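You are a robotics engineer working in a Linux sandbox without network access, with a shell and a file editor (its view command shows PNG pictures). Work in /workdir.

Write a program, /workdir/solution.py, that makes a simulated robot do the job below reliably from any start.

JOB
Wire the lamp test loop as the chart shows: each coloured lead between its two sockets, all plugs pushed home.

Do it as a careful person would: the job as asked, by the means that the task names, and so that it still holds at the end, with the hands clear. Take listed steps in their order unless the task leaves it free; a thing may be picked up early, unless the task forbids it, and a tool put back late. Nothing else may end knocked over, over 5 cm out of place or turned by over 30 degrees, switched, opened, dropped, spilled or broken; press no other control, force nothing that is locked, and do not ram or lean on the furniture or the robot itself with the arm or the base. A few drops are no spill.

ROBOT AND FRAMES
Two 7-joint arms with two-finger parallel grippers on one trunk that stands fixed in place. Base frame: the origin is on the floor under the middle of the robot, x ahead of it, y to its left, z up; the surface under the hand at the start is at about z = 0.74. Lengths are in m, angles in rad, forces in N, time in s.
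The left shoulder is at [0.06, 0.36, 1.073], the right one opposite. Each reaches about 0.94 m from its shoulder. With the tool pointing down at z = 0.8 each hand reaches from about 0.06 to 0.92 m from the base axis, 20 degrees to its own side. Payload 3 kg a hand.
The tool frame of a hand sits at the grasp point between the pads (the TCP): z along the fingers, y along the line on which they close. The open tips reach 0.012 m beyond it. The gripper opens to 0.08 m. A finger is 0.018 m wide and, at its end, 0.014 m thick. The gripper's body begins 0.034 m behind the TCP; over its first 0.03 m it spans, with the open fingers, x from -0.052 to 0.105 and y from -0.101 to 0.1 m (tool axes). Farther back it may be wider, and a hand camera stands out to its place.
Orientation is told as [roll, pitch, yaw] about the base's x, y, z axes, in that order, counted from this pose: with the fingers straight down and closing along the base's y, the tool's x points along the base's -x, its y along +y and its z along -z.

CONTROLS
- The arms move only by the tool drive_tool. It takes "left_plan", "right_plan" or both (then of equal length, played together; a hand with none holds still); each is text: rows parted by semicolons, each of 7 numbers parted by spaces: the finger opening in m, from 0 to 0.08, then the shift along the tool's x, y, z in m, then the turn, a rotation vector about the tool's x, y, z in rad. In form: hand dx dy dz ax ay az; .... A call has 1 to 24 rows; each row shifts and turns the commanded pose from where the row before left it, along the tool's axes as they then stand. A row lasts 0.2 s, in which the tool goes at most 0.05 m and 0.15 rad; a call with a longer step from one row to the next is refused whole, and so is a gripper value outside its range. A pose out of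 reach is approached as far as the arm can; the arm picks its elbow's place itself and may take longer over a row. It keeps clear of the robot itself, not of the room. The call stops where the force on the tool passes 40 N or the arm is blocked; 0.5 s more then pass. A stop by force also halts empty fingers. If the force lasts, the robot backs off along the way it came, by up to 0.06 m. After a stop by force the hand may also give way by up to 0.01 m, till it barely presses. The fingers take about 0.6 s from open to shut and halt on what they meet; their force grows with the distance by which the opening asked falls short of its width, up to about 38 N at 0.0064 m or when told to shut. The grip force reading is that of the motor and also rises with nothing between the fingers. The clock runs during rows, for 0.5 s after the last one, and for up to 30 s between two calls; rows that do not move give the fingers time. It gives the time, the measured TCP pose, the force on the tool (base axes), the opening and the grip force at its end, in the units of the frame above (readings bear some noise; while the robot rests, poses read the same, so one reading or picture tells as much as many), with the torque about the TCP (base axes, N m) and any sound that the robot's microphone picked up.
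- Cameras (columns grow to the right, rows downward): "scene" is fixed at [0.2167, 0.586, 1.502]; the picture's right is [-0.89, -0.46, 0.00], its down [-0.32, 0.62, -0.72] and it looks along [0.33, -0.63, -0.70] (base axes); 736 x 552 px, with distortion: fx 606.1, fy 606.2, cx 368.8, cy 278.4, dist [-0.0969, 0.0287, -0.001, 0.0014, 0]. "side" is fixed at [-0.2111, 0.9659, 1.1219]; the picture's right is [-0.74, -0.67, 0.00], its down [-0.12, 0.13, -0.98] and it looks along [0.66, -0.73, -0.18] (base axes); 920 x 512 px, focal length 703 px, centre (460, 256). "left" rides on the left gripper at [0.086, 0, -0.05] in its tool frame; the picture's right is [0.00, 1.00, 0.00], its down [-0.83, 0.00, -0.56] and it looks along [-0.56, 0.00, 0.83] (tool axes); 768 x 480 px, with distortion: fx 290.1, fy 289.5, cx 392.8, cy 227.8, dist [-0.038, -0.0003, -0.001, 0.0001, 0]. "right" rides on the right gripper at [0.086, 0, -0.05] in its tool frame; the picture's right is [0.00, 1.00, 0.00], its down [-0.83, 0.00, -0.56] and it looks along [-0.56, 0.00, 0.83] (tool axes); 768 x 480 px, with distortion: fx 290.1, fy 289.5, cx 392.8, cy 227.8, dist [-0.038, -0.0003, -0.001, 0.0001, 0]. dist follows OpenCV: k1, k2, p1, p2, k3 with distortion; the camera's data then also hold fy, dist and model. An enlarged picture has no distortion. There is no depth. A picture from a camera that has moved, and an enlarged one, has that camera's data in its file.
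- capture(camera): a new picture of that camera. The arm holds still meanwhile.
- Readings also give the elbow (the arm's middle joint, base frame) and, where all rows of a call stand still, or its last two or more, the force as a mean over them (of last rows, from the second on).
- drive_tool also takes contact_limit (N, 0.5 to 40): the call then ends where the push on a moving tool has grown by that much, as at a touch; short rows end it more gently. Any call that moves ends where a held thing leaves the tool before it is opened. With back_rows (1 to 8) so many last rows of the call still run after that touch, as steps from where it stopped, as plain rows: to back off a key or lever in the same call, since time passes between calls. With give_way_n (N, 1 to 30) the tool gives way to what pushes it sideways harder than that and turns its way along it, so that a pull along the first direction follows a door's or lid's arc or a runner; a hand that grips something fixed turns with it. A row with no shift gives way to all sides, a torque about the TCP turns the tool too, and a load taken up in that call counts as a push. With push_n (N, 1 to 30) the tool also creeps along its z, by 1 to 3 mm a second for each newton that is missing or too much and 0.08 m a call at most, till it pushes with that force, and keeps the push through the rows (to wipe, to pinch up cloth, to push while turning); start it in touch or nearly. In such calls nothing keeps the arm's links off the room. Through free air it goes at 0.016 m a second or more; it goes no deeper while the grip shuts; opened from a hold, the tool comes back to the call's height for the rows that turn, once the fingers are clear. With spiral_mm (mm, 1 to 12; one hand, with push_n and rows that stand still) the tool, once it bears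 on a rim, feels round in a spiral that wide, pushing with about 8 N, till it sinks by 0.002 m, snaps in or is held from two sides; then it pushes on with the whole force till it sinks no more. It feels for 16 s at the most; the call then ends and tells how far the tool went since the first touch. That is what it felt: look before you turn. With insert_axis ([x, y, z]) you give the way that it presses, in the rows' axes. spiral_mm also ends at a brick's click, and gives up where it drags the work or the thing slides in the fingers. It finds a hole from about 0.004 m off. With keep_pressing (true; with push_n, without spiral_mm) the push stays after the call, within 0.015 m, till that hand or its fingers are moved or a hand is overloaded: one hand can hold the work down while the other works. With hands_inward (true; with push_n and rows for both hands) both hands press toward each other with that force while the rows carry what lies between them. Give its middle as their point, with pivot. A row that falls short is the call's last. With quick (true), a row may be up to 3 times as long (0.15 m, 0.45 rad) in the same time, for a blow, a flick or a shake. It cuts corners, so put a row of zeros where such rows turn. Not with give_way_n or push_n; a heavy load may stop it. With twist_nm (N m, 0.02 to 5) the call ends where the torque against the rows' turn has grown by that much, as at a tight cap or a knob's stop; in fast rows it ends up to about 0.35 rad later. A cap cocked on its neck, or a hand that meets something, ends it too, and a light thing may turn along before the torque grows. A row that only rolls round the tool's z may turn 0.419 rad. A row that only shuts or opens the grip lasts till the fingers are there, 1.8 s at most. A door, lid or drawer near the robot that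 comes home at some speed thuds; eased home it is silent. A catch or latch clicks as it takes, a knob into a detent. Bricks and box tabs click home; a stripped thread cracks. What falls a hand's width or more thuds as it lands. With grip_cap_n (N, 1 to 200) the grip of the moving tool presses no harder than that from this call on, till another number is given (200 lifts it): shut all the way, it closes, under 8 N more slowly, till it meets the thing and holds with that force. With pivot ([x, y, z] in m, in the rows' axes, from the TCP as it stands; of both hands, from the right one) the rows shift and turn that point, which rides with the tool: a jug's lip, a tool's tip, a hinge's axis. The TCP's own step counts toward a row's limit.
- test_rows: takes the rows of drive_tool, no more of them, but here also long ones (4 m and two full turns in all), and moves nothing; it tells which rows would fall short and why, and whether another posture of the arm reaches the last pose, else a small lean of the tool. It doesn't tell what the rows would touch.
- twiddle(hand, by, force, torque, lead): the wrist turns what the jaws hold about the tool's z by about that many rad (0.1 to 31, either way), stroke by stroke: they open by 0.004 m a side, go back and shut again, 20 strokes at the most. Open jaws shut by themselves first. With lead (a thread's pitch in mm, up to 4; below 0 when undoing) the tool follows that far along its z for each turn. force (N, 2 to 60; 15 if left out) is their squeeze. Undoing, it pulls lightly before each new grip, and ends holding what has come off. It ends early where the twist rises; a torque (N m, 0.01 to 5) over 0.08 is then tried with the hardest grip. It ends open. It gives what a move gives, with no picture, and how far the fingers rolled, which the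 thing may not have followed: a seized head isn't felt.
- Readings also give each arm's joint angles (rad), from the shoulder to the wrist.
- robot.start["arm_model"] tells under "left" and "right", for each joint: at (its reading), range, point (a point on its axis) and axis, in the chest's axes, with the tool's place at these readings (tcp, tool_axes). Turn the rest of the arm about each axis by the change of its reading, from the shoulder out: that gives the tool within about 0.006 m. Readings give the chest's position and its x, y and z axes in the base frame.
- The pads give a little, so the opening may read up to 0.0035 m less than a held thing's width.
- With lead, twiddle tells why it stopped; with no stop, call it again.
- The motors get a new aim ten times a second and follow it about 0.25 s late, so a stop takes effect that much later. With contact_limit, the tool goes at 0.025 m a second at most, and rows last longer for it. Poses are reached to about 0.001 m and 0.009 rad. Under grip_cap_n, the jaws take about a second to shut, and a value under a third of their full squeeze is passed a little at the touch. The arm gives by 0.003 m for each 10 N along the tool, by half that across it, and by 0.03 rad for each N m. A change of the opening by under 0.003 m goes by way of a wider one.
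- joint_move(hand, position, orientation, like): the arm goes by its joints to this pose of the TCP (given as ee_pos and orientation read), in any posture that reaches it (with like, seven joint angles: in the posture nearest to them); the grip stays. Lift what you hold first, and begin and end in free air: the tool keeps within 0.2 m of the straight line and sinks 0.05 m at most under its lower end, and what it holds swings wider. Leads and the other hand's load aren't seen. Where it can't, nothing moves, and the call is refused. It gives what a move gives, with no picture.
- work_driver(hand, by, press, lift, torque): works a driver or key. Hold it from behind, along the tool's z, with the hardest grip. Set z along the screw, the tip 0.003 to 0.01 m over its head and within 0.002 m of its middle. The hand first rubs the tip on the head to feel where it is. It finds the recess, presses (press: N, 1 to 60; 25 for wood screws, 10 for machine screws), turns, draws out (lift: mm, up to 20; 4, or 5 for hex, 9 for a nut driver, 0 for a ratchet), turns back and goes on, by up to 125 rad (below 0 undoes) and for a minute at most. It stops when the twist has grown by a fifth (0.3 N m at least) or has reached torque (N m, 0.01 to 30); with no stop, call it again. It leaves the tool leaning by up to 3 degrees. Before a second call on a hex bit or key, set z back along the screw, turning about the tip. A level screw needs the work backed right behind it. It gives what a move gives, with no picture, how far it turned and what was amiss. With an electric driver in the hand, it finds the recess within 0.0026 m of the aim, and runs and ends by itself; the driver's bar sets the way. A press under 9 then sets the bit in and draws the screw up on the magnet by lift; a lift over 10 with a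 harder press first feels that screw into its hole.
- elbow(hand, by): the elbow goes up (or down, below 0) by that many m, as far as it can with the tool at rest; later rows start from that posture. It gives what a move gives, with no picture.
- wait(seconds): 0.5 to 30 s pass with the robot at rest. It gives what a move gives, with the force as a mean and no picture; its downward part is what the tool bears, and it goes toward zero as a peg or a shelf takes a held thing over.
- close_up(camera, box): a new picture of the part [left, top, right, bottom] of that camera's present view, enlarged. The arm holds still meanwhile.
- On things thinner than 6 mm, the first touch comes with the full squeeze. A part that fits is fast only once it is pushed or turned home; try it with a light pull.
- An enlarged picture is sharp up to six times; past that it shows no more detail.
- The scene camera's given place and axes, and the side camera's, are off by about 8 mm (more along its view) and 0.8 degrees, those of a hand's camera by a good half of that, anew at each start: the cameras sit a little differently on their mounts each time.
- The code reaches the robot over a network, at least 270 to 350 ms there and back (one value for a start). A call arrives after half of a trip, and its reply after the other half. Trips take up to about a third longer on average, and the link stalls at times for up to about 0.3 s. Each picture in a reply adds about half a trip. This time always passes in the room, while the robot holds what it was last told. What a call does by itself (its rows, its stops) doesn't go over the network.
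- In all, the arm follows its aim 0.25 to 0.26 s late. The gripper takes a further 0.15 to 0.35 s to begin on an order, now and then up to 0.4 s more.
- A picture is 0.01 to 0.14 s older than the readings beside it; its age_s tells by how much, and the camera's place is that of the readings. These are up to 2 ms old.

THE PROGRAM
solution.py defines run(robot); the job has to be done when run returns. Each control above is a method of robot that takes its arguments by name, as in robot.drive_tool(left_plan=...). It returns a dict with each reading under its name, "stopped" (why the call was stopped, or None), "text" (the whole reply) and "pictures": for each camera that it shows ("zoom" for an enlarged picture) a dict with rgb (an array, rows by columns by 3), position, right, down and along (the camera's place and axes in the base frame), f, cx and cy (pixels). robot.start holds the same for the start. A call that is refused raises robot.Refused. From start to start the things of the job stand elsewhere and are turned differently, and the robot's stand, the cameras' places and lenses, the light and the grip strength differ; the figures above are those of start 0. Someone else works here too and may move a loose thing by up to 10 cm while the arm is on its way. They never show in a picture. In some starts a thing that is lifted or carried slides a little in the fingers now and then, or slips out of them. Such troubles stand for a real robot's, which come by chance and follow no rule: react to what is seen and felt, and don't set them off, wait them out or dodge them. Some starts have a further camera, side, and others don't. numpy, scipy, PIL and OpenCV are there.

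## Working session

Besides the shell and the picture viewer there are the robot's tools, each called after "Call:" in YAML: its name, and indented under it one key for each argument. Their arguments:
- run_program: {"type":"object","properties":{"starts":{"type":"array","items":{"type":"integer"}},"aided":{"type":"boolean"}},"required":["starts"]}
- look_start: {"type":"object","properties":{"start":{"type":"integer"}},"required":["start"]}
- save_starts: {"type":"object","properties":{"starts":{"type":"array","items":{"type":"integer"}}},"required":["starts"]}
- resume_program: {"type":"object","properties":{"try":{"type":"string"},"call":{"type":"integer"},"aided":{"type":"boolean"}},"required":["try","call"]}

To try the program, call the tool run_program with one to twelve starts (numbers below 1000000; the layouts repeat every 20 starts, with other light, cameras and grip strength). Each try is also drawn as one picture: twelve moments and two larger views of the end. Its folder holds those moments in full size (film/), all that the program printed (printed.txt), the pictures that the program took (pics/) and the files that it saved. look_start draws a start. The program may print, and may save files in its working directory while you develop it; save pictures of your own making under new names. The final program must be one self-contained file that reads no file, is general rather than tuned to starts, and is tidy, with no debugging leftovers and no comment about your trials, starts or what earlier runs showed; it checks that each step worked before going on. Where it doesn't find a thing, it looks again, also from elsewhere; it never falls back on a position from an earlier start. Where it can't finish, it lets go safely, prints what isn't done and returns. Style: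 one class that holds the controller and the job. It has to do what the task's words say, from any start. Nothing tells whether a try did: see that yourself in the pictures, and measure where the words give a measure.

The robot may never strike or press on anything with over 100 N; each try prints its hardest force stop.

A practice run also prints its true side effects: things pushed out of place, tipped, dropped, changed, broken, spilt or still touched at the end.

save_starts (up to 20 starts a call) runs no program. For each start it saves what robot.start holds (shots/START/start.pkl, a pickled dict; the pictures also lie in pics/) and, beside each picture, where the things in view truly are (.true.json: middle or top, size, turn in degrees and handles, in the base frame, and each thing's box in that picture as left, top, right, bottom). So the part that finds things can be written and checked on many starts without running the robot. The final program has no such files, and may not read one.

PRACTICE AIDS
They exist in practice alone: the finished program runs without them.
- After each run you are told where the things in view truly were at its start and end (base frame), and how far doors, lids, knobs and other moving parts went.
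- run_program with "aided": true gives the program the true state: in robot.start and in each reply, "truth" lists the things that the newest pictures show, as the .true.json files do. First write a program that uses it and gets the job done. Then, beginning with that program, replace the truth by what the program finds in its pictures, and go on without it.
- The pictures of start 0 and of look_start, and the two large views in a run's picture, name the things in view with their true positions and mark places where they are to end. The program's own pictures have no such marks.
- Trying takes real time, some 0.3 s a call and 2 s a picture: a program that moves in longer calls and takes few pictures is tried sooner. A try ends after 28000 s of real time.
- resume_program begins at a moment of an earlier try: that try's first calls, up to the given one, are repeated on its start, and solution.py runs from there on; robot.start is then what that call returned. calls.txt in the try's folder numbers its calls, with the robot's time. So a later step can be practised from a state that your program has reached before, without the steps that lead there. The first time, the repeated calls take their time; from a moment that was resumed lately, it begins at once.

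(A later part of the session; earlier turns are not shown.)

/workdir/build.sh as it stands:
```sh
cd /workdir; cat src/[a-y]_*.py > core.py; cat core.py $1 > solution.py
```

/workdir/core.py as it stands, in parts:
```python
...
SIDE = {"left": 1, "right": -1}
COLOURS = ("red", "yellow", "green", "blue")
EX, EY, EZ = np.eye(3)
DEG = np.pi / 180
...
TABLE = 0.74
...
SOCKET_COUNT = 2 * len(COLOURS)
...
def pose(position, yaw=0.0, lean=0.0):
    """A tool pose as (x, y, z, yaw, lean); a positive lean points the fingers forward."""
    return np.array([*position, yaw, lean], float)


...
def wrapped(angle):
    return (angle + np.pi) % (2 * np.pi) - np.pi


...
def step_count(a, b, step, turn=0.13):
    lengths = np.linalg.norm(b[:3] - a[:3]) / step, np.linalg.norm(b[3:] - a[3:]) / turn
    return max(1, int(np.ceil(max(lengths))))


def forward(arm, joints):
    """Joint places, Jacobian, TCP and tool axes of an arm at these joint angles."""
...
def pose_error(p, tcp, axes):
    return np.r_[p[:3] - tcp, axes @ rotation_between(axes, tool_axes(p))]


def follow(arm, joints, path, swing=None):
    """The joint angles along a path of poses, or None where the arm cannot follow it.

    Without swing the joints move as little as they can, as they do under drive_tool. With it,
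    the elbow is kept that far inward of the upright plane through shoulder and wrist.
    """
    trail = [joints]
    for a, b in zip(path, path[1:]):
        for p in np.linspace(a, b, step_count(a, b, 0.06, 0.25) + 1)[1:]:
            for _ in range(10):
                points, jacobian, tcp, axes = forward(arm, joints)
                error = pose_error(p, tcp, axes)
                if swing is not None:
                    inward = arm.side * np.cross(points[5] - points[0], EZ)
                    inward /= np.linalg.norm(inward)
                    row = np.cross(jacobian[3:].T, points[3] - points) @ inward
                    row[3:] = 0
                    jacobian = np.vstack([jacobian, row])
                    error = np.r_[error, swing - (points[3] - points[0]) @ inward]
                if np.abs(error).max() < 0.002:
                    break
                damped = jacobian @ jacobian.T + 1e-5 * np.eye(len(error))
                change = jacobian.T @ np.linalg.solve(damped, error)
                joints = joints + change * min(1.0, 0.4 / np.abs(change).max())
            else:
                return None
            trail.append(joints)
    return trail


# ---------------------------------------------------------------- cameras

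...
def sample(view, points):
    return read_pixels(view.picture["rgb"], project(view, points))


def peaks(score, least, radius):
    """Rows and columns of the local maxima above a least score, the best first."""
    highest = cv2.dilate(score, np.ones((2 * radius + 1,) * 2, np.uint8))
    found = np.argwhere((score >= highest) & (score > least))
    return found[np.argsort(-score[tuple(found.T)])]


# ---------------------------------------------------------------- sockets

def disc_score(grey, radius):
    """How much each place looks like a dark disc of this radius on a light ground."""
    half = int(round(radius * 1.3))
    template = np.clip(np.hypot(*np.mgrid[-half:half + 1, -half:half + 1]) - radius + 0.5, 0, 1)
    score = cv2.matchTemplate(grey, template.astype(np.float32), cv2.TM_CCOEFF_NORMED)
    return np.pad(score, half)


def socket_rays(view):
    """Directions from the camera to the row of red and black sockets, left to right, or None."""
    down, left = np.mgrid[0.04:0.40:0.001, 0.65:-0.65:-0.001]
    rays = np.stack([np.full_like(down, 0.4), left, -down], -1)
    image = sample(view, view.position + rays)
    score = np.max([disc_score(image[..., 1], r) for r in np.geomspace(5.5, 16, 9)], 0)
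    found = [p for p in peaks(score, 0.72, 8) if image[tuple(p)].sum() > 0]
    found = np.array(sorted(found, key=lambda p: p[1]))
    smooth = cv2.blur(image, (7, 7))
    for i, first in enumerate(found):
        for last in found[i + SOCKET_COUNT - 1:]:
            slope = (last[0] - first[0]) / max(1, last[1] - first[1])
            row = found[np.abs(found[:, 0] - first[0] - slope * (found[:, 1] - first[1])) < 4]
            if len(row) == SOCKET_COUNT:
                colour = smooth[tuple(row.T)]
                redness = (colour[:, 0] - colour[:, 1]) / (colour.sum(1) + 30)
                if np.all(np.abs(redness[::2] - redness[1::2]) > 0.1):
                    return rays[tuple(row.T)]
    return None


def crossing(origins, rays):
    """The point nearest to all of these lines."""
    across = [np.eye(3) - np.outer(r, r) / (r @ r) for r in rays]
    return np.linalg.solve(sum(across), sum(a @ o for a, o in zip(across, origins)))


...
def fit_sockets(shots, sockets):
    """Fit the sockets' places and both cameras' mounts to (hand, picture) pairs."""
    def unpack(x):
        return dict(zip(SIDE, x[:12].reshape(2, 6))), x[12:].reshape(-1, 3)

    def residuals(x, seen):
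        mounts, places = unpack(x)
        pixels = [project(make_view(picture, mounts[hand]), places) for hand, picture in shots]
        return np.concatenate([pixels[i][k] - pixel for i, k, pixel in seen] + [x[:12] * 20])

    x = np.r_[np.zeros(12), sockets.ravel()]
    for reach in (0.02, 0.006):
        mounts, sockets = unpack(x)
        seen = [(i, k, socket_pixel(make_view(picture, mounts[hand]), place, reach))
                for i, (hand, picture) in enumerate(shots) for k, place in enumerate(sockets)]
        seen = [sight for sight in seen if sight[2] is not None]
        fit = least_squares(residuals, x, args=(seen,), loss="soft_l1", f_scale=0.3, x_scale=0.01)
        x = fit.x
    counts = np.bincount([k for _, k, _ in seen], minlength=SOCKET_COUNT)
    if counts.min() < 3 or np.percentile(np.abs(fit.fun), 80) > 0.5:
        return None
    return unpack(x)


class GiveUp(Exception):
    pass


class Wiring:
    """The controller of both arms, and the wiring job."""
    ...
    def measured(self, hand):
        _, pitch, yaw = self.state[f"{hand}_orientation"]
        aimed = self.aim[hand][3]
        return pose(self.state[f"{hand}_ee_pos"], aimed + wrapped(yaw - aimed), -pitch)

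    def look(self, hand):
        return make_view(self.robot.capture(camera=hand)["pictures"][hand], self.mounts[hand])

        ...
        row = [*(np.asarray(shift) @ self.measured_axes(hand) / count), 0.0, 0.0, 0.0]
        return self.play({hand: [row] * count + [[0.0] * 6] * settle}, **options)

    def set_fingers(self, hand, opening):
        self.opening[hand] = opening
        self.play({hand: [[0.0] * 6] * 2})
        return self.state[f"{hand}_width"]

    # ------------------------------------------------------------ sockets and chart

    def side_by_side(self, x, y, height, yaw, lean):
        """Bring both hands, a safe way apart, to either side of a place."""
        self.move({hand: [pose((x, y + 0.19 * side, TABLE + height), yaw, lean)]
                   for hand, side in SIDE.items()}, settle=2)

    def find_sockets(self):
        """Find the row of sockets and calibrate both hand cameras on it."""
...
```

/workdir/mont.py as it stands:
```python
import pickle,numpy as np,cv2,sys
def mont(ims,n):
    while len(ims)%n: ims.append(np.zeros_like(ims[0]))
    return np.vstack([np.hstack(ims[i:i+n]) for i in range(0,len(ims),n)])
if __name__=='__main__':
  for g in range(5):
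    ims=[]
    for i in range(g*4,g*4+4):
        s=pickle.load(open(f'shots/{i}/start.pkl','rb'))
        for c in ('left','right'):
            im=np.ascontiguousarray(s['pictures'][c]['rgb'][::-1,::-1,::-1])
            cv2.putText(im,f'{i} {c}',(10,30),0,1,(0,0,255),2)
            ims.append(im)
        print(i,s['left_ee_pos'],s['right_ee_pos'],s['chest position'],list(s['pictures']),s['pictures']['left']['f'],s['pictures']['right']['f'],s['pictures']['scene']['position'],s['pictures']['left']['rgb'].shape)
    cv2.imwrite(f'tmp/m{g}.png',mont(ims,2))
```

```bash
cd /workdir && cat > t6.py <<'E'
import pickle,json,numpy as np,cv2
from core import *
from mont import mont
ims=[]
for r in ('007_start10','007_start16'):
    D=pickle.load(open(f'runs/{r}/log.pkl','rb'))
    v=D['chart']; print(v.position,v.axes[:,2])
    down,left=np.mgrid[-.05:.40:.001,.55:-.55:-.001]
    rays=np.stack([np.full_like(down,.45),left,-down],-1)
    ims.append(sample(v,v.position+rays).astype(np.uint8)[:450,:1100,::-1])
cv2.imwrite('tmp/m.png',mont(ims,1))
E
python3 t6.py
```

```text
[0.56805425 0.080874   0.98754152] [ 0.94850876  0.01559343 -0.31636683]
[0.47442477 0.08106437 0.98693417] [ 9.50518609e-01 -1.09966394e-04 -3.10667607e-01]
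```

View /workdir/tmp/m.png

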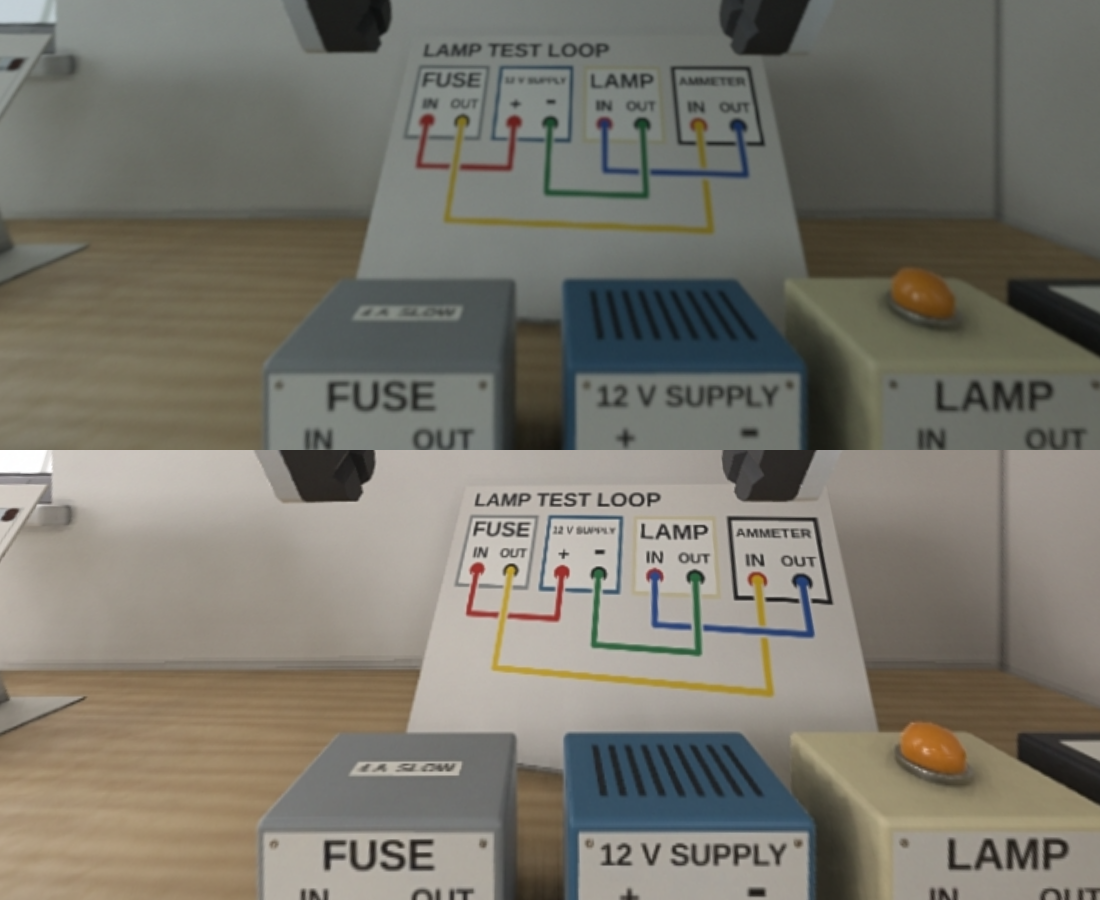

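```bash
cd /workdir && python3 - <<'E'
s=open('src/a_geometry.py').read()
a=s.index('def follow(arm'); b=s.index('# ---------------------------------------------------------------- cameras')
s=s[:a]+'''def posture(arm, p):
    """Joint angles for a pose with the elbow up and clear of the joints' limits, or None."""
    bearing = np.arctan2(*(p[:2] - arm.points[0, :2])[::-1])
    joints = np.array([-arm.side * bearing, 0.3, 0.0, 1.8, 0.0, 1.0, arm.side * (p[3] - bearing)])
    for _ in range(25):
        points, jacobian, tcp, axes = forward(arm, joints)
        error = pose_error(p, tcp, axes)
        excess = joints - np.clip(joints, arm.limits[:, 0] + 0.1, arm.limits[:, 1] - 0.1)
        weights = np.where(excess, 0.03, [0, 0, 0.006, 0, 0.002, 0, 0])
        rows = [jacobian, np.diag(weights)]
        wishes = [error, -weights * np.where(excess, excess, joints)]
        outward = points[3, 1] - points[0, 1]
        if arm.side * outward > 0:
            rows.append(0.1 * np.cross(jacobian[3:].T, points[3] - points)[:, 1] * (np.arange(7) < 3))
            wishes.append([-0.1 * outward])
        change = np.linalg.lstsq(np.vstack(rows), np.concatenate(wishes), rcond=None)[0]
        if np.abs(change).max() < 0.05 and np.abs(error).max() < 0.002:
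            break
        joints = joints + change * min(0.9, 0.5 / np.abs(change).max())
    return joints if np.abs(error).max() < 0.004 and is_easy(arm, joints, points) else None


def is_easy(arm, joints, points):
    """Whether the arm is off its limits, not stretched, and has its elbow in."""
    return (np.all(np.abs(joints - arm.limits.mean(1)) < np.ptp(arm.limits, axis=1) / 2 - 0.03)
            and joints[3] > 0.85 and arm.side * (points[3, 1] - points[0, 1]) < 0.025)


def can_follow(arm, joints, path):
    """Whether the arm stays at ease along these poses while its joints move as little as they can."""
    for a, b in zip(path, path[1:]):
        for p in np.linspace(a, b, step_count(a, b, 0.04) + 1)[1:]:
            for _ in range(3):
                points, jacobian, tcp, axes = forward(arm, joints)
                error = pose_error(p, tcp, axes)
                joints = joints + np.linalg.lstsq(jacobian, error, rcond=None)[0]
            if np.abs(error).max() > 0.002 or not is_easy(arm, joints, points):
                return False
    return True


'''+s[b:]
a=s.index('def socket_rays(view)'); b=s.index('def crossing(')
s=s[:a]+'''def disc_rows(view, slopes, radii, least):
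    """Each row of eight discs ahead of a camera, as rays and colours from left to right.

    The colours are given relative to the light ground between the discs.
    """
    down, left = np.mgrid[slopes[0]:slopes[1]:0.0025, 1.6:-1.6:-0.0025]
    rays = np.stack([np.ones_like(down), left, -down], -1)
    image = sample(view, view.position + rays)
    score = np.max([disc_score(image.min(-1), r) for r in np.geomspace(*radii, 9)], 0)
    found = peaks(score * image.any(-1), least, 8)[:40]
    found = found[np.argsort(found[:, 1])]
    smooth = cv2.blur(image, (3, 3))
    for i, first in enumerate(found):
        for last in found[i + SOCKET_COUNT - 1:]:
            slope = (last[0] - first[0]) / max(1, last[1] - first[1])
            row = found[np.abs(found[:, 0] - first[0] - slope * (found[:, 1] - first[1])) < 4]
            if len(row) == SOCKET_COUNT:
                ground = np.median(smooth[tuple((row[::2] + row[1::2]).T // 2)], 0)
                yield rays[tuple(row.T)], tint(smooth[tuple(row.T)]) - tint(ground)


def socket_rays(view):
    """Directions from the camera to the row of red and black sockets, left to right, or None."""
    for rays, tints in disc_rows(view, (0.1, 1.1), (5.5, 16), 0.86):
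        if np.all(np.abs(tints[::2, 0] - tints[1::2, 0]) > 0.25):
            return rays
    return None


def chart_colours(view):
    """The colour that the chart gives to each socket from left to right, or None."""
    hues = LEAD_TINTS / np.linalg.norm(LEAD_TINTS, axis=1, keepdims=True)
    for _, tints in disc_rows(view, (-0.3, 0.6), (4, 12), 0.72):
        likeness = tints @ hues.T / np.linalg.norm(tints, axis=1, keepdims=True)
        names = [COLOURS[k] for k in likeness.argmax(1)]
        if likeness.max(1).min() > 0.8 and all(names.count(colour) == 2 for colour in COLOURS):
            return names
    return None


'''+s[b:]
s=s.replace('''def peaks(score''','''def tint(rgb):
    """A colour apart from its brightness: the logarithms of its channels less their mean."""
    logs = np.log(np.asarray(rgb, np.float32) + 8)
    return logs - logs.mean(-1, keepdims=True)


def peaks(score''')
s=s.replace('''EX, EY, EZ''','''LEAD_TINTS = np.array([[0.85, -0.40, -0.45], [0.45, 0.30, -0.75],
                       [-0.50, 0.52, -0.02], [-0.55, -0.08, 0.63]])
EX, EY, EZ''',1)
s=s.replace("for reach in (0.02, 0.006):","for reach in (0.02, 0.015, 0.006):")
s=s.replace("# ---------------------------------------------------------------- sockets","# ---------------------------------------------------------------- sockets and chart")
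open('src/a_geometry.py','w').write(s)

s=open('src/d_control.py').read()
s=s.replace('''
class GiveUp(Exception):
    pass

''','\n')
a=s.index('    # ------------------------------------------------------------ sockets and chart')
s=s[:a]+'''    def swing(self, hand, p):
        """Go through free air to a pose, by the joints and into an easy posture."""
        joints = posture(self.arms[hand], p)
        if joints is None:
            return False
        if np.abs(joints - self.joints(hand)).max() > 0.01:
            try:
                self.state = self.robot.joint_move(
                    hand=hand, position=p[:3].tolist(), like=joints.tolist(),
                    orientation=[0.0, -float(p[4]), float(wrapped(p[3]))])
            except self.robot.Refused:
                return False
        self.aim[hand] = p
        return np.linalg.norm(self.measured(hand)[:3] - p[:3]) < 0.01

    def side_by_side(self, x, y, height, yaw, lean):
        """Bring both hands, a safe way apart, to either side of a place, and look from there."""
        shift = y - np.mean([self.measured(hand)[1] for hand in SIDE])
        for hand in sorted(SIDE, key=lambda hand: -SIDE[hand] * shift):
            self.swing(hand, pose((x, y + 0.19 * SIDE[hand], TABLE + height), yaw, lean))
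        return {hand: self.look(hand) for hand in SIDE}

    def park(self, hand):
        return self.swing(hand, pose((0.39, 0.33 * SIDE[hand], TABLE + 0.32)))

    # ------------------------------------------------------------ sockets and chart

    def find_sockets(self):
        """Find the row of sockets and calibrate both hand cameras on it."""
        shots, origins, rays = [], [], []
        for x, y, height in ((0.43, 0.03, 0.24), (0.43, -0.13, 0.24), (0.41, 0.10, 0.28),
                             (0.50, -0.04, 0.24), (0.41, -0.13, 0.28), (0.46, 0.06, 0.21)):
            for hand, view in self.side_by_side(x, y, height, 0.0, 26 * DEG).items():
                row = socket_rays(view)
                if row is not None:
                    shots.append((hand, view.picture))
                    origins.append(view.position)
                    rays.append(row)
            if len(rays) > 1 and np.ptp(origins, axis=0)[1] > 0.1:
                rough = np.array([crossing(origins, bundle) for bundle in zip(*rays)])
                if self.calibrate(shots, rough):
                    return True
        return False

    def calibrate(self, shots, rough):
        x, y = rough[:, 0].min(), rough[:, 1].mean()
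        for back, aside, height, yaw, lean in (
                (0.12, 0.02, 0.16, 45, 15), (0.07, 0.0, 0.13, 0, 22),
                (0.12, 0.05, 0.16, -45, 15), (0.10, 0.03, 0.15, 0, -12)):
            views = self.side_by_side(x - back, y + aside, height, yaw * DEG, lean * DEG)
            shots = shots + [(hand, view.picture) for hand, view in views.items()]
        fit = fit_sockets(shots, rough)
        if fit:
            self.mounts, self.sockets = fit
            self.face, self.middle = self.sockets[:, 0].min(), self.sockets[:, 1].mean()
        return bool(fit)

    def read_chart(self):
        """Read which lead goes to which socket from the chart behind the boxes."""
        for aside, height, lean in ((-0.10, 0.27, 44), (0.15, 0.27, 44), (0.0, 0.31, 44),
                                    (0.22, 0.25, 50), (-0.05, 0.25, 50)):
            views = self.side_by_side(self.face - 0.08, max(self.middle + aside, -0.14), height,
                                      0.0, lean * DEG)
            for view in views.values():
                self.chart = chart_colours(view)
                if self.chart:
                    return True
        return False
'''
open('src/d_control.py','w').write(s)
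E
cat > devtail.py <<'E'

import pickle,time,traceback
np.set_printoptions(precision=4,suppress=True,linewidth=170)
class Spy:
    def __init__(s,r): s.r=r; s.start=r.start; s.Refused=r.Refused; s.n=0; s.np=0
    def __getattr__(s,name):
        f=getattr(s.r,name)
        def g(**k):
            s.n+=1
            try: o=f(**k)
            except s.Refused as e:
                print(f'  #{s.n} {name} REFUSED',e,{a:b for a,b in k.items() if 'plan' not in a}); raise
            if name in('capture','close_up'):
                s.np+=1
                for p in o['pictures'].values(): p['n']=s.np
                print(f'  #{s.n} pic{s.np}',k['camera']); return o
            hs=[h for h in SIDE if k.get('hand')==h or h+'_plan' in k]
            extra=[l for l in o['text'].split('\n') if l and not l.startswith(('left_','right_','chest','time')) and 'allow' not in l]
            print(f"  #{s.n} {name[:5]} t={o.get('time_s')}",*[f"{h[0]} {o[h+'_ee_pos']} o{np.round(np.array(o[h+'_orientation'])/DEG).astype(int)} F{o[h+'_contact_force']} w{o[h+'_width']} e{o[h+'_elbow'][1]}" for h in hs],{a:b for a,b in k.items() if a in('contact_limit','push_n','spiral_mm')} or '',o['stopped'] or '',extra or '')
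            return o
        return g
def light(v):
    p={k:x for k,x in v.picture.items() if k!='rgb'}
    return SimpleNamespace(**{**vars(v),'picture':p})
E
cat > tail_collect.py <<'E'
def run(robot):
    robot=Spy(robot); w=Wiring(robot); D={}
    ok=w.find_sockets(); print(ok,w.sockets.round(4).T,w.mounts)
    D['sockets']=w.sockets; D['mounts']=w.mounts; D['n0']=robot.np
    print(w.read_chart(),w.chart)
    D['survey']={h:light(v) for h,v in w.side_by_side(w.face-.10,w.middle,.215,0,-21*DEG).items()}
    pickle.dump(D,open('log.pkl','wb'))
    print(' '*1500); print(robot.np,w.chart)
E
echo 'cd /workdir; cat src/[a-y]_*.py > core.py; cat core.py devtail.py $1 > solution.py' > build.sh; bash build.sh tail_collect.py
cat > t6.py <<'E'
import pickle,json,numpy as np,cv2,time
from core import *
class R: pass
r=R(); r.start=pickle.load(open('shots/0/start.pkl','rb'))
w=Wiring(r)
np.set_printoptions(precision=3,suppress=True,linewidth=160)
for r in ('007_start10','007_start16'):
    D=pickle.load(open(f'runs/{r}/log.pkl','rb'))
    print(chart_colours(D['chart']))
    for _,t in disc_rows(D['chart'],(-.3,.6),(4,12),.72): print(t.T); break
for h in ['right']:
  a=w.arms[h]; last=None; s=-SIDE[h]
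  for p in [(.39,-.33,1.06,0,0),(.43,-.16,.98,0,26),(.43,-.32,.98,0,26),(.41,-.32,1.02,0,26),(.46,-.25,.95,0,26),(.465,-.18,.9,45,15),(.515,-.25,.87,0,22),(.465,-.25,.9,-45,15),(.485,-.25,.89,0,-12),(.505,-.33,1.01,0,44),(.5,-.2,.955,0,-20),(.7,-.25,.955,0,-20),(.36,-.1,.87,90,15),(.36,-.1,.755,90,15),(.36,-.1,.9,180,15),(.36,-.3,.9,-90,15),(.62,.24,.87,0,15),(.39,-.33,1.06,0,0),(.72,.1,.87,0,15),(.77,.04,.79,0,15),(.6,.05,.755,-90,15),(.65,.1,.755,90,15),(.65,.1,.9,180,15),(.36,-.3,.755,0,15),(.36,-.2,.87,0,15),(.36,-.1,.87,0,15)]:
    q=pose((p[0],p[1]*s,p[2]),p[3]*DEG*s,p[4]*DEG); t=time.time(); j=posture(a,q); t=time.time()-t
    if j is None: print(p,None); continue
    if last is not None:
        F=[forward(a,x) for x in np.linspace(last,j,15)]; z=[f[2][2] for f in F]
        ex=(round(min(z)-min(z[0],z[-1]),3),round(min(s*f[0][3,1] for f in F),3))
    else: ex=''
    print(p,j,round(t,4),ex); last=j
E
python3 t6.py
```

```text
['red', 'yellow', 'red', 'green', 'blue', 'green', 'yellow', 'blue']
[[ 0.122 -0.024 -0.019 -0.028 -0.034 -0.023 -0.018 -0.019]
 [-0.05  -0.011 -0.009 -0.009 -0.003 -0.01  -0.011 -0.008]
 [-0.072  0.034  0.028  0.037  0.037  0.034  0.029  0.026]]
['red', 'yellow', 'red', 'green', 'blue', 'green', 'yellow', 'blue']
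[[ 0.692  0.423  0.695 -0.327 -0.411 -0.347  0.531 -0.494]
 [-0.335  0.282 -0.344  0.341 -0.08   0.362  0.365 -0.037]
 [-0.358 -0.705 -0.351 -0.014  0.49  -0.014 -0.896  0.531]]
(0.39, -0.33, 1.06, 0, 0) [ 0.085 -0.683  0.006  2.734  0.004  1.092  0.088] 0.002 
(0.43, -0.16, 0.98, 0, 26) [ 0.361 -0.357  0.123  2.836 -0.577  0.301  1.007] 0.0011 (np.float64(0.0), np.float64(-0.375))
(0.43, -0.32, 0.98, 0, 26) None
(0.41, -0.32, 1.02, 0, 26) None
(0.46, -0.25, 0.95, 0, 26) [ 0.105 -0.275  0.077  2.889 -0.635  0.1    0.803] 0.0012 (np.float64(0.0), np.float64(-0.363))
(0.465, -0.18, 0.9, 45, 15) [ 0.46  -0.039 -0.007  2.728  0.39   0.22  -0.703] 0.001 (np.float64(0.0), np.float64(-0.355))
(0.515, -0.25, 0.87, 0, 22) [ 0.125  0.144 -0.049  2.607 -1.148  0.023  1.222] 0.0012 (np.float64(0.0), np.float64(-0.348))
(0.465, -0.25, 0.9, -45, 15) [ 0.266 -0.081  0.011  2.713 -0.556  0.439  1.56 ] 0.001 (np.float64(0.0), np.float64(-0.348))
(0.485, -0.25, 0.89, 0, -12) [0.239 0.085 0.001 2.454 0.068 0.806 0.188] 0.0008 (np.float64(0.0), np.float64(-0.344))
(0.505, -0.33, 1.01, 0, 44) [ 0.071 -0.285  0.131  2.936  0.397 -0.288 -0.214] 0.0015 (np.float64(0.0), np.float64(-0.35))
(0.5, -0.2, 0.955, 0, -20) [0.31  0.102 0.001 2.215 0.115 1.16  0.248] 0.0008 (np.float64(-0.005), np.float64(-0.35))
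(0.7, -0.25, 0.955, 0, -20) [0.152 0.643 0.003 1.389 0.052 1.454 0.14 ] 0.0008 (np.float64(0.0), np.float64(-0.325))
(0.36, -0.1, 0.87, 90, 15) [ 0.769 -0.04  -0.008  2.79   0.743  0.28  -1.515] 0.0011 (np.float64(0.0), np.float64(-0.321))
(0.36, -0.1, 0.755, 90, 15) [ 0.83   0.4    0.016  2.55   1.601  0.165 -2.311] 0.0013 (np.float64(0.0), np.float64(-0.312))
(0.36, -0.1, 0.9, 180, 15) [ 0.666 -0.038 -0.001  2.585  0.221  0.815 -2.646] 0.0009 (np.float64(0.0), np.float64(-0.317))
(0.36, -0.3, 0.9, -90, 15) [-0.078 -0.39   0.418  2.964 -0.163  0.623  2.013] 0.0012 (np.float64(0.0), np.float64(-0.341))
(0.62, 0.24, 0.87, 0, 15) [ 0.868  1.074 -0.025  0.951 -0.215  0.955  0.969] 0.0009 (np.float64(0.0), np.float64(-0.33))
(0.39, -0.33, 1.06, 0, 0) [ 0.085 -0.683  0.006  2.734  0.004  1.092  0.088] 0.001 (np.float64(0.0), np.float64(-0.374))
(0.72, 0.1, 0.87, 0, 15) [ 0.647  0.954 -0.022  1.181 -0.189  0.804  0.754] 0.0008 (np.float64(0.0), np.float64(-0.372))
(0.77, 0.04, 0.79, 0, 15) [ 0.545  1.149 -0.023  1.04  -0.167  0.734  0.65 ] 0.001 (np.float64(0.0), np.float64(-0.195))
(0.6, 0.05, 0.755, -90, 15) [ 1.226  1.101 -0.693  1.442  0.515  0.995  2.029] 0.001 (np.float64(-0.02), np.float64(-0.195))
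(0.65, 0.1, 0.755, 90, 15) [ 0.602  0.997  0.046  1.408  0.306  0.603 -1.186] 0.0009 (np.float64(-0.038), np.float64(-0.181))
(0.65, 0.1, 0.9, 180, 15) [ 0.616  1.024  0.013  0.882  0.142  1.451 -2.549] 0.0009 (np.float64(0.0), np.float64(-0.181))
(0.36, -0.3, 0.755, 0, 15) None
(0.36, -0.2, 0.87, 0, 15) [ 0.383 -0.172 -0.037  2.987 -0.866  0.123  1.197] 0.0012 (np.float64(0.0), np.float64(-0.353))
(0.36, -0.1, 0.87, 0, 15) [ 0.637 -0.04   0.01   2.804 -0.759  0.228  1.376] 0.0012 (np.float64(0.0), np.float64(-0.353))
```

```bash
cd /workdir && sed -i 's/self.side_by_side(x, y, height, 0.0, 26 \* DEG)/self.side_by_side(x, y, height, 0.0, 15 * DEG)/' src/d_control.py && sed -i 's/disc_rows(view, (0.1, 1.1), (5.5, 16), 0.86)/disc_rows(view, (0.25, 1.25), (6, 18), 0.86)/' src/a_geometry.py && bash build.sh tail_collect.py
```

```text
(no output)
```

Call:
run_program:
  starts: [23,26,31,32,33,38]

```text
start 23: the program ran to its end; ended at 52 s after 32 calls; force stops 0; side effects: none; picture: runs/008_start23/film.png
truly, at the start (base frame, m): red test lead middle [0.541, -0.35, 0.743]; red banana plug middle [0.553, -0.195, 0.746], turned 81.0 degrees; red banana plug middle [0.596, -0.204, 0.746], turned 60.0 degrees; yellow test lead middle [0.487, 0.116, 0.743]; yellow banana plug middle [0.438, -0.033, 0.746], turned 106.0 degrees; yellow banana plug middle [0.474, -0.037, 0.746], turned 30.0 degrees; blue test lead middle [0.507, 0.09, 0.744]; blue banana plug middle [0.573, -0.051, 0.746], turned -151.0 degrees; blue banana plug middle [0.61, -0.026, 0.746], turned -153.0 degrees; green test lead middle [0.4, -0.368, 0.741]; green banana plug middle [0.45, -0.22, 0.746], turned -21.0 degrees; green banana plug middle [0.489, -0.24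, 0.746], turned -19.0 degrees; brown bulb holder middle [0.49, 0.345, 0.765], turned 90.0 degrees; opal round bulb middle [0.63, 0.334, 0.783], turned 90.0 degrees
truly, at the end (base frame, m): red test lead middle [0.541, -0.35, 0.743]; red banana plug middle [0.553, -0.195, 0.746], turned 81.0 degrees; red banana plug middle [0.596, -0.204, 0.746], turned 60.0 degrees; yellow test lead middle [0.487, 0.116, 0.743]; yellow banana plug middle [0.438, -0.033, 0.746], turned 106.0 degrees; yellow banana plug middle [0.474, -0.037, 0.746], turned 30.0 degrees; blue test lead middle [0.507, 0.09, 0.744]; blue banana plug middle [0.573, -0.051, 0.746], turned -151.0 degrees; blue banana plug middle [0.61, -0.026, 0.746], turned -153.0 degrees; green test lead middle [0.4, -0.368, 0.741]; green banana plug middle [0.45, -0.22, 0.746], turned -21.0 degrees; green banana plug middle [0.489, -0.24, 0.746], turned -19.0 degrees; opal round bulb middle [0.63, 0.334, 0.783], turned 90.0 degrees; brown bulb holder middle [0.49, 0.345, 0.765], turned 90.0 degrees; amber round bulb middle [0.63, 0.406, 0.783], turned 90.0 degrees; black bulb holder middle [0.49, 0.415, 0.765], turned 90.0 degrees
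801 e0.2799   
  #23 pic11 left
  #24 pic12 right
True [[ 0.6347  0.6347  0.6346  0.6345  0.6344  0.6343  0.6343  0.6341]
 [ 0.1428  0.0824 -0.006  -0.0663 -0.1545 -0.2145 -0.3023 -0.3621]
 [ 0.7815  0.7815  0.7817  0.7818  0.7818  0.782   0.782   0.7821]] {'left': array([-0.0001, -0.0058,  0.0107,  0.0061, -0.0025, -0.0066]), 'right': array([ 0.0027, -0.0055,  0.0035,  0.0006,  0.006 , -0.0048])}
  #25 joint t=39.7 r [0.5538, -0.3298, 1.0103] o[  0 -44   0] F[0.7, 0.1, 0.0] w0.08 e-0.3505   
  #26 joint t=42.7 l [0.5538, 0.0497, 1.0095] o[  0 -44   0] F[0.3, -0.1, 0.1] w0.0801 e0.3072   
  #27 pic13 left
  #28 pic14 right
True ['red', 'yellow', 'red', 'green', 'blue', 'green', 'yellow', 'blue']
  #29 joint t=47.2 l [0.534, 0.0797, 0.955] o[ 0 21  0] F[0.4, -0.7, 0.2] w0.0801 e0.2761   
  #30 joint t=50.3 r [0.5341, -0.3003, 0.955] o[ 0 21  0] F[0.2, 0.0, -0.4] w0.08 e-0.3462   
  #31 pic15 left
  #32 pic16 right
                                                                                                                                                                                                                                                                                                                                                                                                                                                                                                                                                                                                                                                                                                                                                                                                                                                                                                                                                                                                                                                                                                                                                                                                                                                                                                                                                                                                                                                                                                                                 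                           
16 ['red', 'yellow', 'red', 'green', 'blue', 'green', 'yellow', 'blue']

start 26: the program ran to its end; ended at 50 s after 32 calls; force stops 0; side effects: none; picture: runs/008_start26/film.png
truly, at the start (base frame, m): red test lead middle [0.497, -0.269, 0.744]; red banana plug middle [0.501, -0.117, 0.746], turned -102.0 degrees; red banana plug middle [0.546, -0.117, 0.746], turned 10.0 degrees; yellow test lead middle [0.4, 0.261, 0.743]; yellow banana plug middle [0.401, 0.105, 0.746], turned 120.0 degrees; yellow banana plug middle [0.445, 0.111, 0.746], turned 99.0 degrees; blue test lead middle [0.492, 0.231, 0.743]; blue banana plug middle [0.482, 0.075, 0.746], turned 95.0 degrees; blue banana plug middle [0.526, 0.078, 0.746], turned 84.0 degrees; green test lead middle [0.47, -0.174, 0.743]; green banana plug middle [0.425, -0.026, 0.746], turned 60.0 degrees; green banana plug middle [0.467, -0.017, 0.746], turned 65.0 degrees; opal round bulb middle [0.58, 0.384, 0.783], turned 90.0 degrees; brown bulb holder middle [0.44, 0.395, 0.765], turned 90.0 degrees; amber round bulb middle [0.58, 0.456, 0.783], turned 90.0 degrees
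truly, at the end (base frame, m): red test lead middle [0.497, -0.269, 0.744]; red banana plug middle [0.501, -0.117, 0.746], turned -102.0 degrees; red banana plug middle [0.546, -0.117, 0.746], turned 10.0 degrees; yellow test lead middle [0.4, 0.261, 0.743]; yellow banana plug middle [0.401, 0.105, 0.746], turned 120.0 degrees; yellow banana plug middle [0.445, 0.111, 0.746], turned 99.0 degrees; blue test lead middle [0.492, 0.231, 0.743]; blue banana plug middle [0.482, 0.075, 0.746], turned 95.0 degrees; blue banana plug middle [0.526, 0.078, 0.746], turned 84.0 degrees; green test lead middle [0.47, -0.174, 0.743]; green banana plug middle [0.425, -0.026, 0.746], turned 60.0 degrees; green banana plug middle [0.467, -0.017, 0.746], turned 65.0 degrees; opal round bulb middle [0.58, 0.384, 0.783], turned 90.0 degrees; brown bulb holder middle [0.44, 0.395, 0.765], turned 90.0 degrees; amber round bulb middle [0.58, 0.456, 0.783], turned 90.0 degrees; black bulb holder middle [0.44, 0.465, 0.765], turned 90.0 degrees
3102   
  #23 pic11 left
  #24 pic12 right
True [[ 0.5849  0.5849  0.5849  0.5848  0.5849  0.5849  0.5849  0.5848]
 [ 0.1924  0.1321  0.0439 -0.0163 -0.1045 -0.1645 -0.2522 -0.3121]
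 [ 0.7816  0.7818  0.782   0.7822  0.7823  0.7825  0.7828  0.783 ]] {'left': array([ 0.0029,  0.003 , -0.0124, -0.001 , -0.0082,  0.0009]), 'right': array([-0.0007, -0.0014, -0.006 , -0.0048, -0.0047,  0.0005])}
  #25 joint t=38.9 r [0.5049, -0.3308, 1.01] o[  0 -44   0] F[-0.5, -0.5, 0.4] w0.0799 e-0.3506   
  #26 joint t=41.9 l [0.5047, 0.0506, 1.0103] o[  0 -44   0] F[0.0, -0.2, -0.7] w0.0802 e0.326   
  #27 pic13 left
  #28 pic14 right
True ['red', 'yellow', 'red', 'green', 'blue', 'green', 'yellow', 'blue']
  #29 joint t=46.1 l [0.4843, 0.1297, 0.9548] o[ 0 21  0] F[0.1, -0.1, 0.4] w0.0802 e0.3064   
  #30 joint t=49.1 r [0.4847, -0.2495, 0.9548] o[ 0 21  0] F[1.2, -0.4, 0.4] w0.0799 e-0.3411   
  #31 pic15 left
  #32 pic16 right
                                                                                                                                                                                                                                                                                                                                                                                                                                                                                                                                                                                                                                                                                                                                                                                                                                                                                                                                                                                                                                                                                                                                                                                                                                                                                                                                                                                                                                                                                                                                                            
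16 ['red', 'yellow', 'red', 'green', 'blue', 'green', 'yellow', 'blue']

start 31: the program ran to its end; ended at 46 s after 28 calls; force stops 0; side effects: none; picture: runs/008_start31/film.png
truly, at the start (base frame, m): red test lead middle [0.648, -0.249, 0.743]; red banana plug middle [0.628, -0.084, 0.746], turned 92.0 degrees; red banana plug middle [0.669, -0.109, 0.746], turned 88.0 degrees; yellow test lead middle [0.544, 0.261, 0.743]; yellow banana plug middle [0.523, 0.106, 0.746], turned 111.0 degrees; yellow banana plug middle [0.567, 0.107, 0.746], turned 90.0 degrees; blue test lead middle [0.652, 0.189, 0.743]; blue banana plug middle [0.609, 0.039, 0.746], turned 83.0 degrees; blue banana plug middle [0.652, 0.033, 0.746], turned 72.0 degrees; green test lead middle [0.683, -0.321, 0.743]; green banana plug middle [0.645, -0.166, 0.746], turned 160.0 degrees; green banana plug middle [0.692, -0.169, 0.746], turned -174.0 degrees; opal round bulb middle [0.73, 0.384, 0.783], turned 90.0 degrees; brown bulb holder middle [0.59, 0.395, 0.765], turned 90.0 degrees; amber round bulb middle [0.73, 0.456, 0.783], turned 90.0 degrees; black bulb holder middle [0.59, 0.465, 0.765], turned 90.0 degrees
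truly, at the end (base frame, m): red test lead middle [0.648, -0.249, 0.743]; red banana plug middle [0.628, -0.084, 0.746], turned 92.0 degrees; red banana plug middle [0.669, -0.109, 0.746], turned 88.0 degrees; yellow test lead middle [0.544, 0.261, 0.743]; yellow banana plug middle [0.523, 0.106, 0.746], turned 111.0 degrees; yellow banana plug middle [0.567, 0.107, 0.746], turned 90.0 degrees; blue test lead middle [0.652, 0.189, 0.743]; blue banana plug middle [0.609, 0.039, 0.746], turned 83.0 degrees; blue banana plug middle [0.652, 0.033, 0.746], turned 72.0 degrees; green test lead middle [0.683, -0.321, 0.743]; green banana plug middle [0.645, -0.166, 0.746], turned 160.0 degrees; green banana plug middle [0.692, -0.169, 0.746], turned -174.0 degrees; opal round bulb middle [0.73, 0.384, 0.783], turned 90.0 degrees; brown bulb holder middle [0.59, 0.395, 0.765], turned 90.0 degrees; amber round bulb middle [0.73, 0.456, 0.783], turned 90.0 degrees; wiring chart middle [0.981, -0.005, 0.873], turned -88.0 degrees
0.2888   
  #19 pic9 left
  #20 pic10 right
True [[ 0.7354  0.7353  0.7353  0.7354  0.7353  0.7354  0.7351  0.7351]
 [ 0.1918  0.1315  0.0435 -0.0166 -0.1044 -0.1642 -0.2517 -0.3115]
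 [ 0.7825  0.7826  0.7827  0.7826  0.7826  0.7825  0.7827  0.7828]] {'left': array([ 0.0021,  0.0005, -0.0017, -0.0015,  0.0041, -0.0046]), 'right': array([ 0.0092, -0.0028, -0.0006,  0.003 , -0.0044, -0.0017])}
  #21 joint t=34.5 r [0.6552, -0.3297, 1.0097] o[  0 -44   0] F[0.1, -0.2, 0.2] w0.0802 e-0.3378   
  #22 joint t=37.2 l [0.6548, 0.0495, 1.01] o[  0 -44   0] F[0.2, 0.6, -0.4] w0.0799 e0.2829   
  #23 pic11 left
  #24 pic12 right
True ['red', 'yellow', 'red', 'green', 'blue', 'green', 'yellow', 'blue']
  #25 joint t=41.2 l [0.6348, 0.1295, 0.9552] o[ 0 21  0] F[0.1, 0.0, -0.1] w0.0799 e0.2839   
  #26 joint t=44.4 r [0.635, -0.2502, 0.9549] o[ 0 21  0] F[-0.1, -0.5, 0.5] w0.0802 e-0.3239   
  #27 pic13 left
  #28 pic14 right
                                                                                                                                                                                                                                                                                                                                                                                                                                                                                                                                                                                                                                                                                                                                                                                                                                                                                                                                                                                                                                                                                                                                                                                                                                                                                                                                                                                                                                                                                                                                                            
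14 ['red', 'yellow', 'red', 'green', 'blue', 'green', 'yellow', 'blue']

start 32: the program ran to its end; ended at 44 s after 28 calls; force stops 0; side effects: none; picture: runs/008_start32/film.png
truly, at the start (base frame, m): red test lead middle [0.68, -0.328, 0.743]; red banana plug middle [0.625, -0.182, 0.746], turned 106.0 degrees; red banana plug middle [0.668, -0.172, 0.746], turned 85.0 degrees; yellow test lead middle [0.63, 0.054, 0.745]; yellow banana plug middle [0.634, -0.084, 0.746], turned 118.0 degrees; yellow banana plug middle [0.676, -0.097, 0.746], turned 20.0 degrees; blue test lead middle [0.628, 0.146, 0.743]; blue banana plug middle [0.601, -0.007, 0.746], turned 78.0 degrees; blue banana plug middle [0.645, -0.009, 0.746], turned 36.0 degrees; green test lead middle [0.551, -0.224, 0.743]; green banana plug middle [0.511, -0.073, 0.746], turned 99.0 degrees; green banana plug middle [0.555, -0.068, 0.746], turned 73.0 degrees; brown bulb holder middle [0.59, 0.395, 0.765], turned 90.0 degrees; opal round bulb middle [0.73, 0.384, 0.783], turned 90.0 degrees; black bulb holder middle [0.59, 0.465, 0.765], turned 90.0 degrees; amber round bulb middle [0.73, 0.456, 0.783], turned 90.0 degrees
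truly, at the end (base frame, m): red test lead middle [0.68, -0.328, 0.743]; red banana plug middle [0.625, -0.182, 0.746], turned 106.0 degrees; red banana plug middle [0.668, -0.172, 0.746], turned 85.0 degrees; yellow test lead middle [0.63, 0.054, 0.745]; yellow banana plug middle [0.634, -0.084, 0.746], turned 118.0 degrees; yellow banana plug middle [0.676, -0.097, 0.746], turned 20.0 degrees; blue test lead middle [0.628, 0.146, 0.743]; blue banana plug middle [0.601, -0.007, 0.746], turned 78.0 degrees; blue banana plug middle [0.645, -0.009, 0.746], turned 36.0 degrees; green test lead middle [0.551, -0.224, 0.743]; green banana plug middle [0.511, -0.073, 0.746], turned 99.0 degrees; green banana plug middle [0.555, -0.068, 0.746], turned 73.0 degrees; opal round bulb middle [0.73, 0.384, 0.783], turned 90.0 degrees; brown bulb holder middle [0.59, 0.395, 0.765], turned 90.0 degrees; amber round bulb middle [0.73, 0.456, 0.783], turned 90.0 degrees; black bulb holder middle [0.59, 0.465, 0.765], turned 90.0 degrees
906   
  #19 pic9 left
  #20 pic10 right
True [[ 0.7343  0.7344  0.7345  0.7347  0.7348  0.7349  0.7349  0.7349]
 [ 0.1921  0.132   0.0439 -0.0162 -0.1044 -0.1644 -0.2522 -0.3121]
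 [ 0.7818  0.7818  0.7819  0.7819  0.7819  0.782   0.7819  0.782 ]] {'left': array([ 0.0061, -0.0046, -0.0051,  0.0116, -0.0072,  0.0007]), 'right': array([ 0.0011, -0.0018,  0.0003,  0.001 ,  0.0043, -0.0015])}
  #21 joint t=33.5 r [0.6542, -0.3288, 1.0116] o[  0 -44   0] F[-0.2, 0.3, 1.5] w0.0803 e-0.3363   
  #22 joint t=36.3 l [0.6544, 0.0497, 1.0104] o[  0 -44   0] F[-0.1, -0.4, -0.2] w0.0797 e0.2845   
  #23 pic11 left
  #24 pic12 right
True ['red', 'yellow', 'red', 'green', 'blue', 'green', 'yellow', 'blue']
  #25 joint t=40.3 l [0.6343, 0.1301, 0.9543] o[ 0 21  0] F[0.3, 0.9, -0.6] w0.0797 e0.2831   
  #26 joint t=43.3 r [0.6344, -0.2501, 0.954] o[ 0 21  0] F[-0.3, 0.0, 0.1] w0.0803 e-0.3262   
  #27 pic13 left
  #28 pic14 right
                                                                                                                                                                                                                                                                                                                                                                                                                                                                                                                                                                                                                                                                                                                                                                                                                                                                                                                                                                                                                                                                                                                                                                                                                                                                                                                                                                                                                                                                                                                                                            
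14 ['red', 'yellow', 'red', 'green', 'blue', 'green', 'yellow', 'blue']

start 33: the program ran to its end; ended at 113 s after 72 calls; force stops 0; side effects: none; picture: runs/008_start33/film.png
truly, at the start (base frame, m): red test lead middle [0.448, -0.224, 0.743]; red banana plug middle [0.524, -0.088, 0.746], turned 60.0 degrees; red banana plug middle [0.559, -0.114, 0.746], turned 33.0 degrees; yellow test lead middle [0.404, 0.205, 0.742]; yellow banana plug middle [0.42, 0.049, 0.746], turned 169.0 degrees; yellow banana plug middle [0.463, 0.06, 0.746], turned 166.0 degrees; blue test lead middle [0.589, 0.262, 0.743]; blue banana plug middle [0.56, 0.109, 0.746], turned 88.0 degrees; blue banana plug middle [0.604, 0.107, 0.746], turned 77.0 degrees; green test lead middle [0.484, -0.108, 0.743]; green banana plug middle [0.553, 0.031, 0.746], turned 41.0 degrees; green banana plug middle [0.589, 0.005, 0.746], turned 46.0 degrees; opal round bulb middle [0.63, 0.434, 0.783], turned 90.0 degrees; brown bulb holder middle [0.49, 0.445, 0.765], turned 90.0 degrees; amber round bulb middle [0.63, 0.506, 0.783], turned 90.0 degrees; wiring chart middle [0.869, -0.069, 0.873], turned -91.0 degrees
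truly, at the end (base frame, m): red test lead middle [0.448, -0.224, 0.743]; red banana plug middle [0.524, -0.088, 0.746], turned 60.0 degrees; red banana plug middle [0.559, -0.114, 0.746], turned 33.0 degrees; yellow test lead middle [0.404, 0.205, 0.742]; yellow banana plug middle [0.42, 0.049, 0.746], turned 169.0 degrees; yellow banana plug middle [0.463, 0.06, 0.746], turned 166.0 degrees; blue test lead middle [0.589, 0.262, 0.743]; blue banana plug middle [0.56, 0.109, 0.746], turned 88.0 degrees; blue banana plug middle [0.604, 0.107, 0.746], turned 77.0 degrees; green test lead middle [0.484, -0.108, 0.743]; green banana plug middle [0.553, 0.031, 0.746], turned 41.0 degrees; green banana plug middle [0.589, 0.005, 0.746], turned 46.0 degrees; opal round bulb middle [0.63, 0.434, 0.783], turned 90.0 degrees; brown bulb holder middle [0.49, 0.445, 0.765], turned 90.0 degrees; wiring chart middle [0.869, -0.069, 0.873], turned -91.0 degrees; amber round bulb middle [0.63, 0.506, 0.783], turned 90.0 degrees
0.3211   
  #63 pic31 left
  #64 pic32 right
True [[ 0.6345  0.6345  0.6344  0.6345  0.6346  0.6346  0.6344  0.6345]
 [ 0.2424  0.1822  0.0941  0.034  -0.0541 -0.1141 -0.2019 -0.2618]
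 [ 0.782   0.7821  0.7822  0.7823  0.7823  0.7824  0.7826  0.7827]] {'left': array([ 0.0062, -0.0047, -0.0048, -0.0093,  0.0054, -0.0093]), 'right': array([-0.0022,  0.0006,  0.0038, -0.0073, -0.0115,  0.0052])}
  #65 joint t=101.8 r [0.5546, -0.3, 1.0099] o[  0 -44   0] F[0.5, 0.2, -0.4] w0.0801 e-0.3399   
  #66 joint t=104.8 l [0.5541, 0.0795, 1.0103] o[  0 -44   0] F[0.3, -0.2, 0.8] w0.08 e0.3221   
  #67 pic33 left
  #68 pic34 right
True ['red', 'yellow', 'red', 'green', 'blue', 'green', 'yellow', 'blue']
  #69 joint t=109.0 l [0.5348, 0.1806, 0.9548] o[ 0 21  0] F[0.0, -0.1, 0.0] w0.08 e0.3132   
  #70 joint t=112.0 r [0.5342, -0.2001, 0.955] o[ 0 21  0] F[0.1, -0.2, -0.6] w0.0801 e-0.3198   
  #71 pic35 left
  #72 pic36 right
                                                                                                                                                                                                                                                                                                                                                                                                                                                                                                                                                                                                                                                                                                                                                                                                                                                                                                                                                                                                                                                                                                                                                                                                                                                                                                                                                                                                                                                                                                                                                            
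36 ['red', 'yellow', 'red', 'green', 'blue', 'green', 'yellow', 'blue']

start 38: the program ran to its end; ended at 59 s after 36 calls; force stops 0; side effects: none; picture: runs/008_start38/film.png
truly, at the start (base frame, m): red test lead middle [0.426, -0.204, 0.743]; red banana plug middle [0.488, -0.061, 0.746], turned 58.0 degrees; red banana plug middle [0.525, -0.084, 0.746], turned 30.0 degrees; yellow test lead middle [0.37, 0.315, 0.743]; yellow banana plug middle [0.396, 0.161, 0.746], turned 142.0 degrees; yellow banana plug middle [0.438, 0.174, 0.746], turned 111.0 degrees; blue test lead middle [0.502, 0.306, 0.743]; blue banana plug middle [0.485, 0.154, 0.746], turned 96.0 degrees; blue banana plug middle [0.528, 0.15, 0.746], turned 88.0 degrees; green test lead middle [0.518, -0.103, 0.744]; green banana plug middle [0.435, 0.025, 0.746], turned 105.0 degrees; green banana plug middle [0.474, 0.047, 0.746], turned 129.0 degrees; opal round bulb middle [0.58, 0.434, 0.783], turned 90.0 degrees; brown bulb holder middle [0.44, 0.445, 0.765], turned 90.0 degrees; amber round bulb middle [0.58, 0.506, 0.783], turned 90.0 degrees; black bulb holder middle [0.44, 0.515, 0.765], turned 90.0 degrees
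truly, at the end (base frame, m): red test lead middle [0.426, -0.204, 0.743]; red banana plug middle [0.488, -0.061, 0.746], turned 58.0 degrees; red banana plug middle [0.525, -0.084, 0.746], turned 30.0 degrees; yellow test lead middle [0.37, 0.315, 0.743]; yellow banana plug middle [0.396, 0.161, 0.746], turned 142.0 degrees; yellow banana plug middle [0.438, 0.174, 0.746], turned 111.0 degrees; blue test lead middle [0.502, 0.306, 0.743]; blue banana plug middle [0.485, 0.154, 0.746], turned 96.0 degrees; blue banana plug middle [0.528, 0.15, 0.746], turned 88.0 degrees; green test lead middle [0.518, -0.103, 0.744]; green banana plug middle [0.435, 0.025, 0.746], turned 105.0 degrees; green banana plug middle [0.474, 0.047, 0.746], turned 129.0 degrees; opal round bulb middle [0.58, 0.434, 0.783], turned 90.0 degrees; brown bulb holder middle [0.44, 0.445, 0.765], turned 90.0 degrees; amber round bulb middle [0.58, 0.506, 0.783], turned 90.0 degrees; black bulb holder middle [0.44, 0.515, 0.765], turned 90.0 degrees
246   
  #27 pic13 left
  #28 pic14 right
True [[ 0.5854  0.5854  0.5853  0.5854  0.5854  0.5854  0.5851  0.585 ]
 [ 0.2423  0.1824  0.0945  0.0346 -0.0533 -0.1133 -0.2011 -0.2611]
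 [ 0.7833  0.7832  0.783   0.7828  0.7824  0.7823  0.7823  0.7821]] {'left': array([ 0.0028,  0.0058, -0.0023, -0.003 ,  0.0025,  0.0068]), 'right': array([-0.0009,  0.0034,  0.0046,  0.0006,  0.0023,  0.0054])}
  #29 joint t=47.1 r [0.505, -0.2997, 1.0104] o[  0 -44   0] F[0.2, -0.4, -0.5] w0.0798 e-0.3485   
  #30 joint t=50.2 l [0.5048, 0.0806, 1.0098] o[  0 -44   0] F[-0.2, 0.2, 0.6] w0.0802 e0.3336   
  #31 pic15 left
  #32 pic16 right
True ['red', 'yellow', 'red', 'green', 'blue', 'green', 'yellow', 'blue']
  #33 joint t=54.6 l [0.4853, 0.1807, 0.9552] o[ 0 21  0] F[-0.4, -0.9, 0.0] w0.0802 e0.3224   
  #34 joint t=57.7 r [0.4854, -0.1994, 0.9554] o[ 0 21  0] F[0.2, 0.1, 0.6] w0.0798 e-0.3294   
  #35 pic17 left
  #36 pic18 right
                                                                                                                                                                                                                                                                                                                                                                                                                                                                                                                                                                                                                                                                                                                                                                                                                                                                                                                                                                                                                                                                                                                                                                                                                                                                                                                                                                                                                                                                                                                                                            
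18 ['red', 'yellow', 'red', 'green', 'blue', 'green', 'yellow', 'blue']
```

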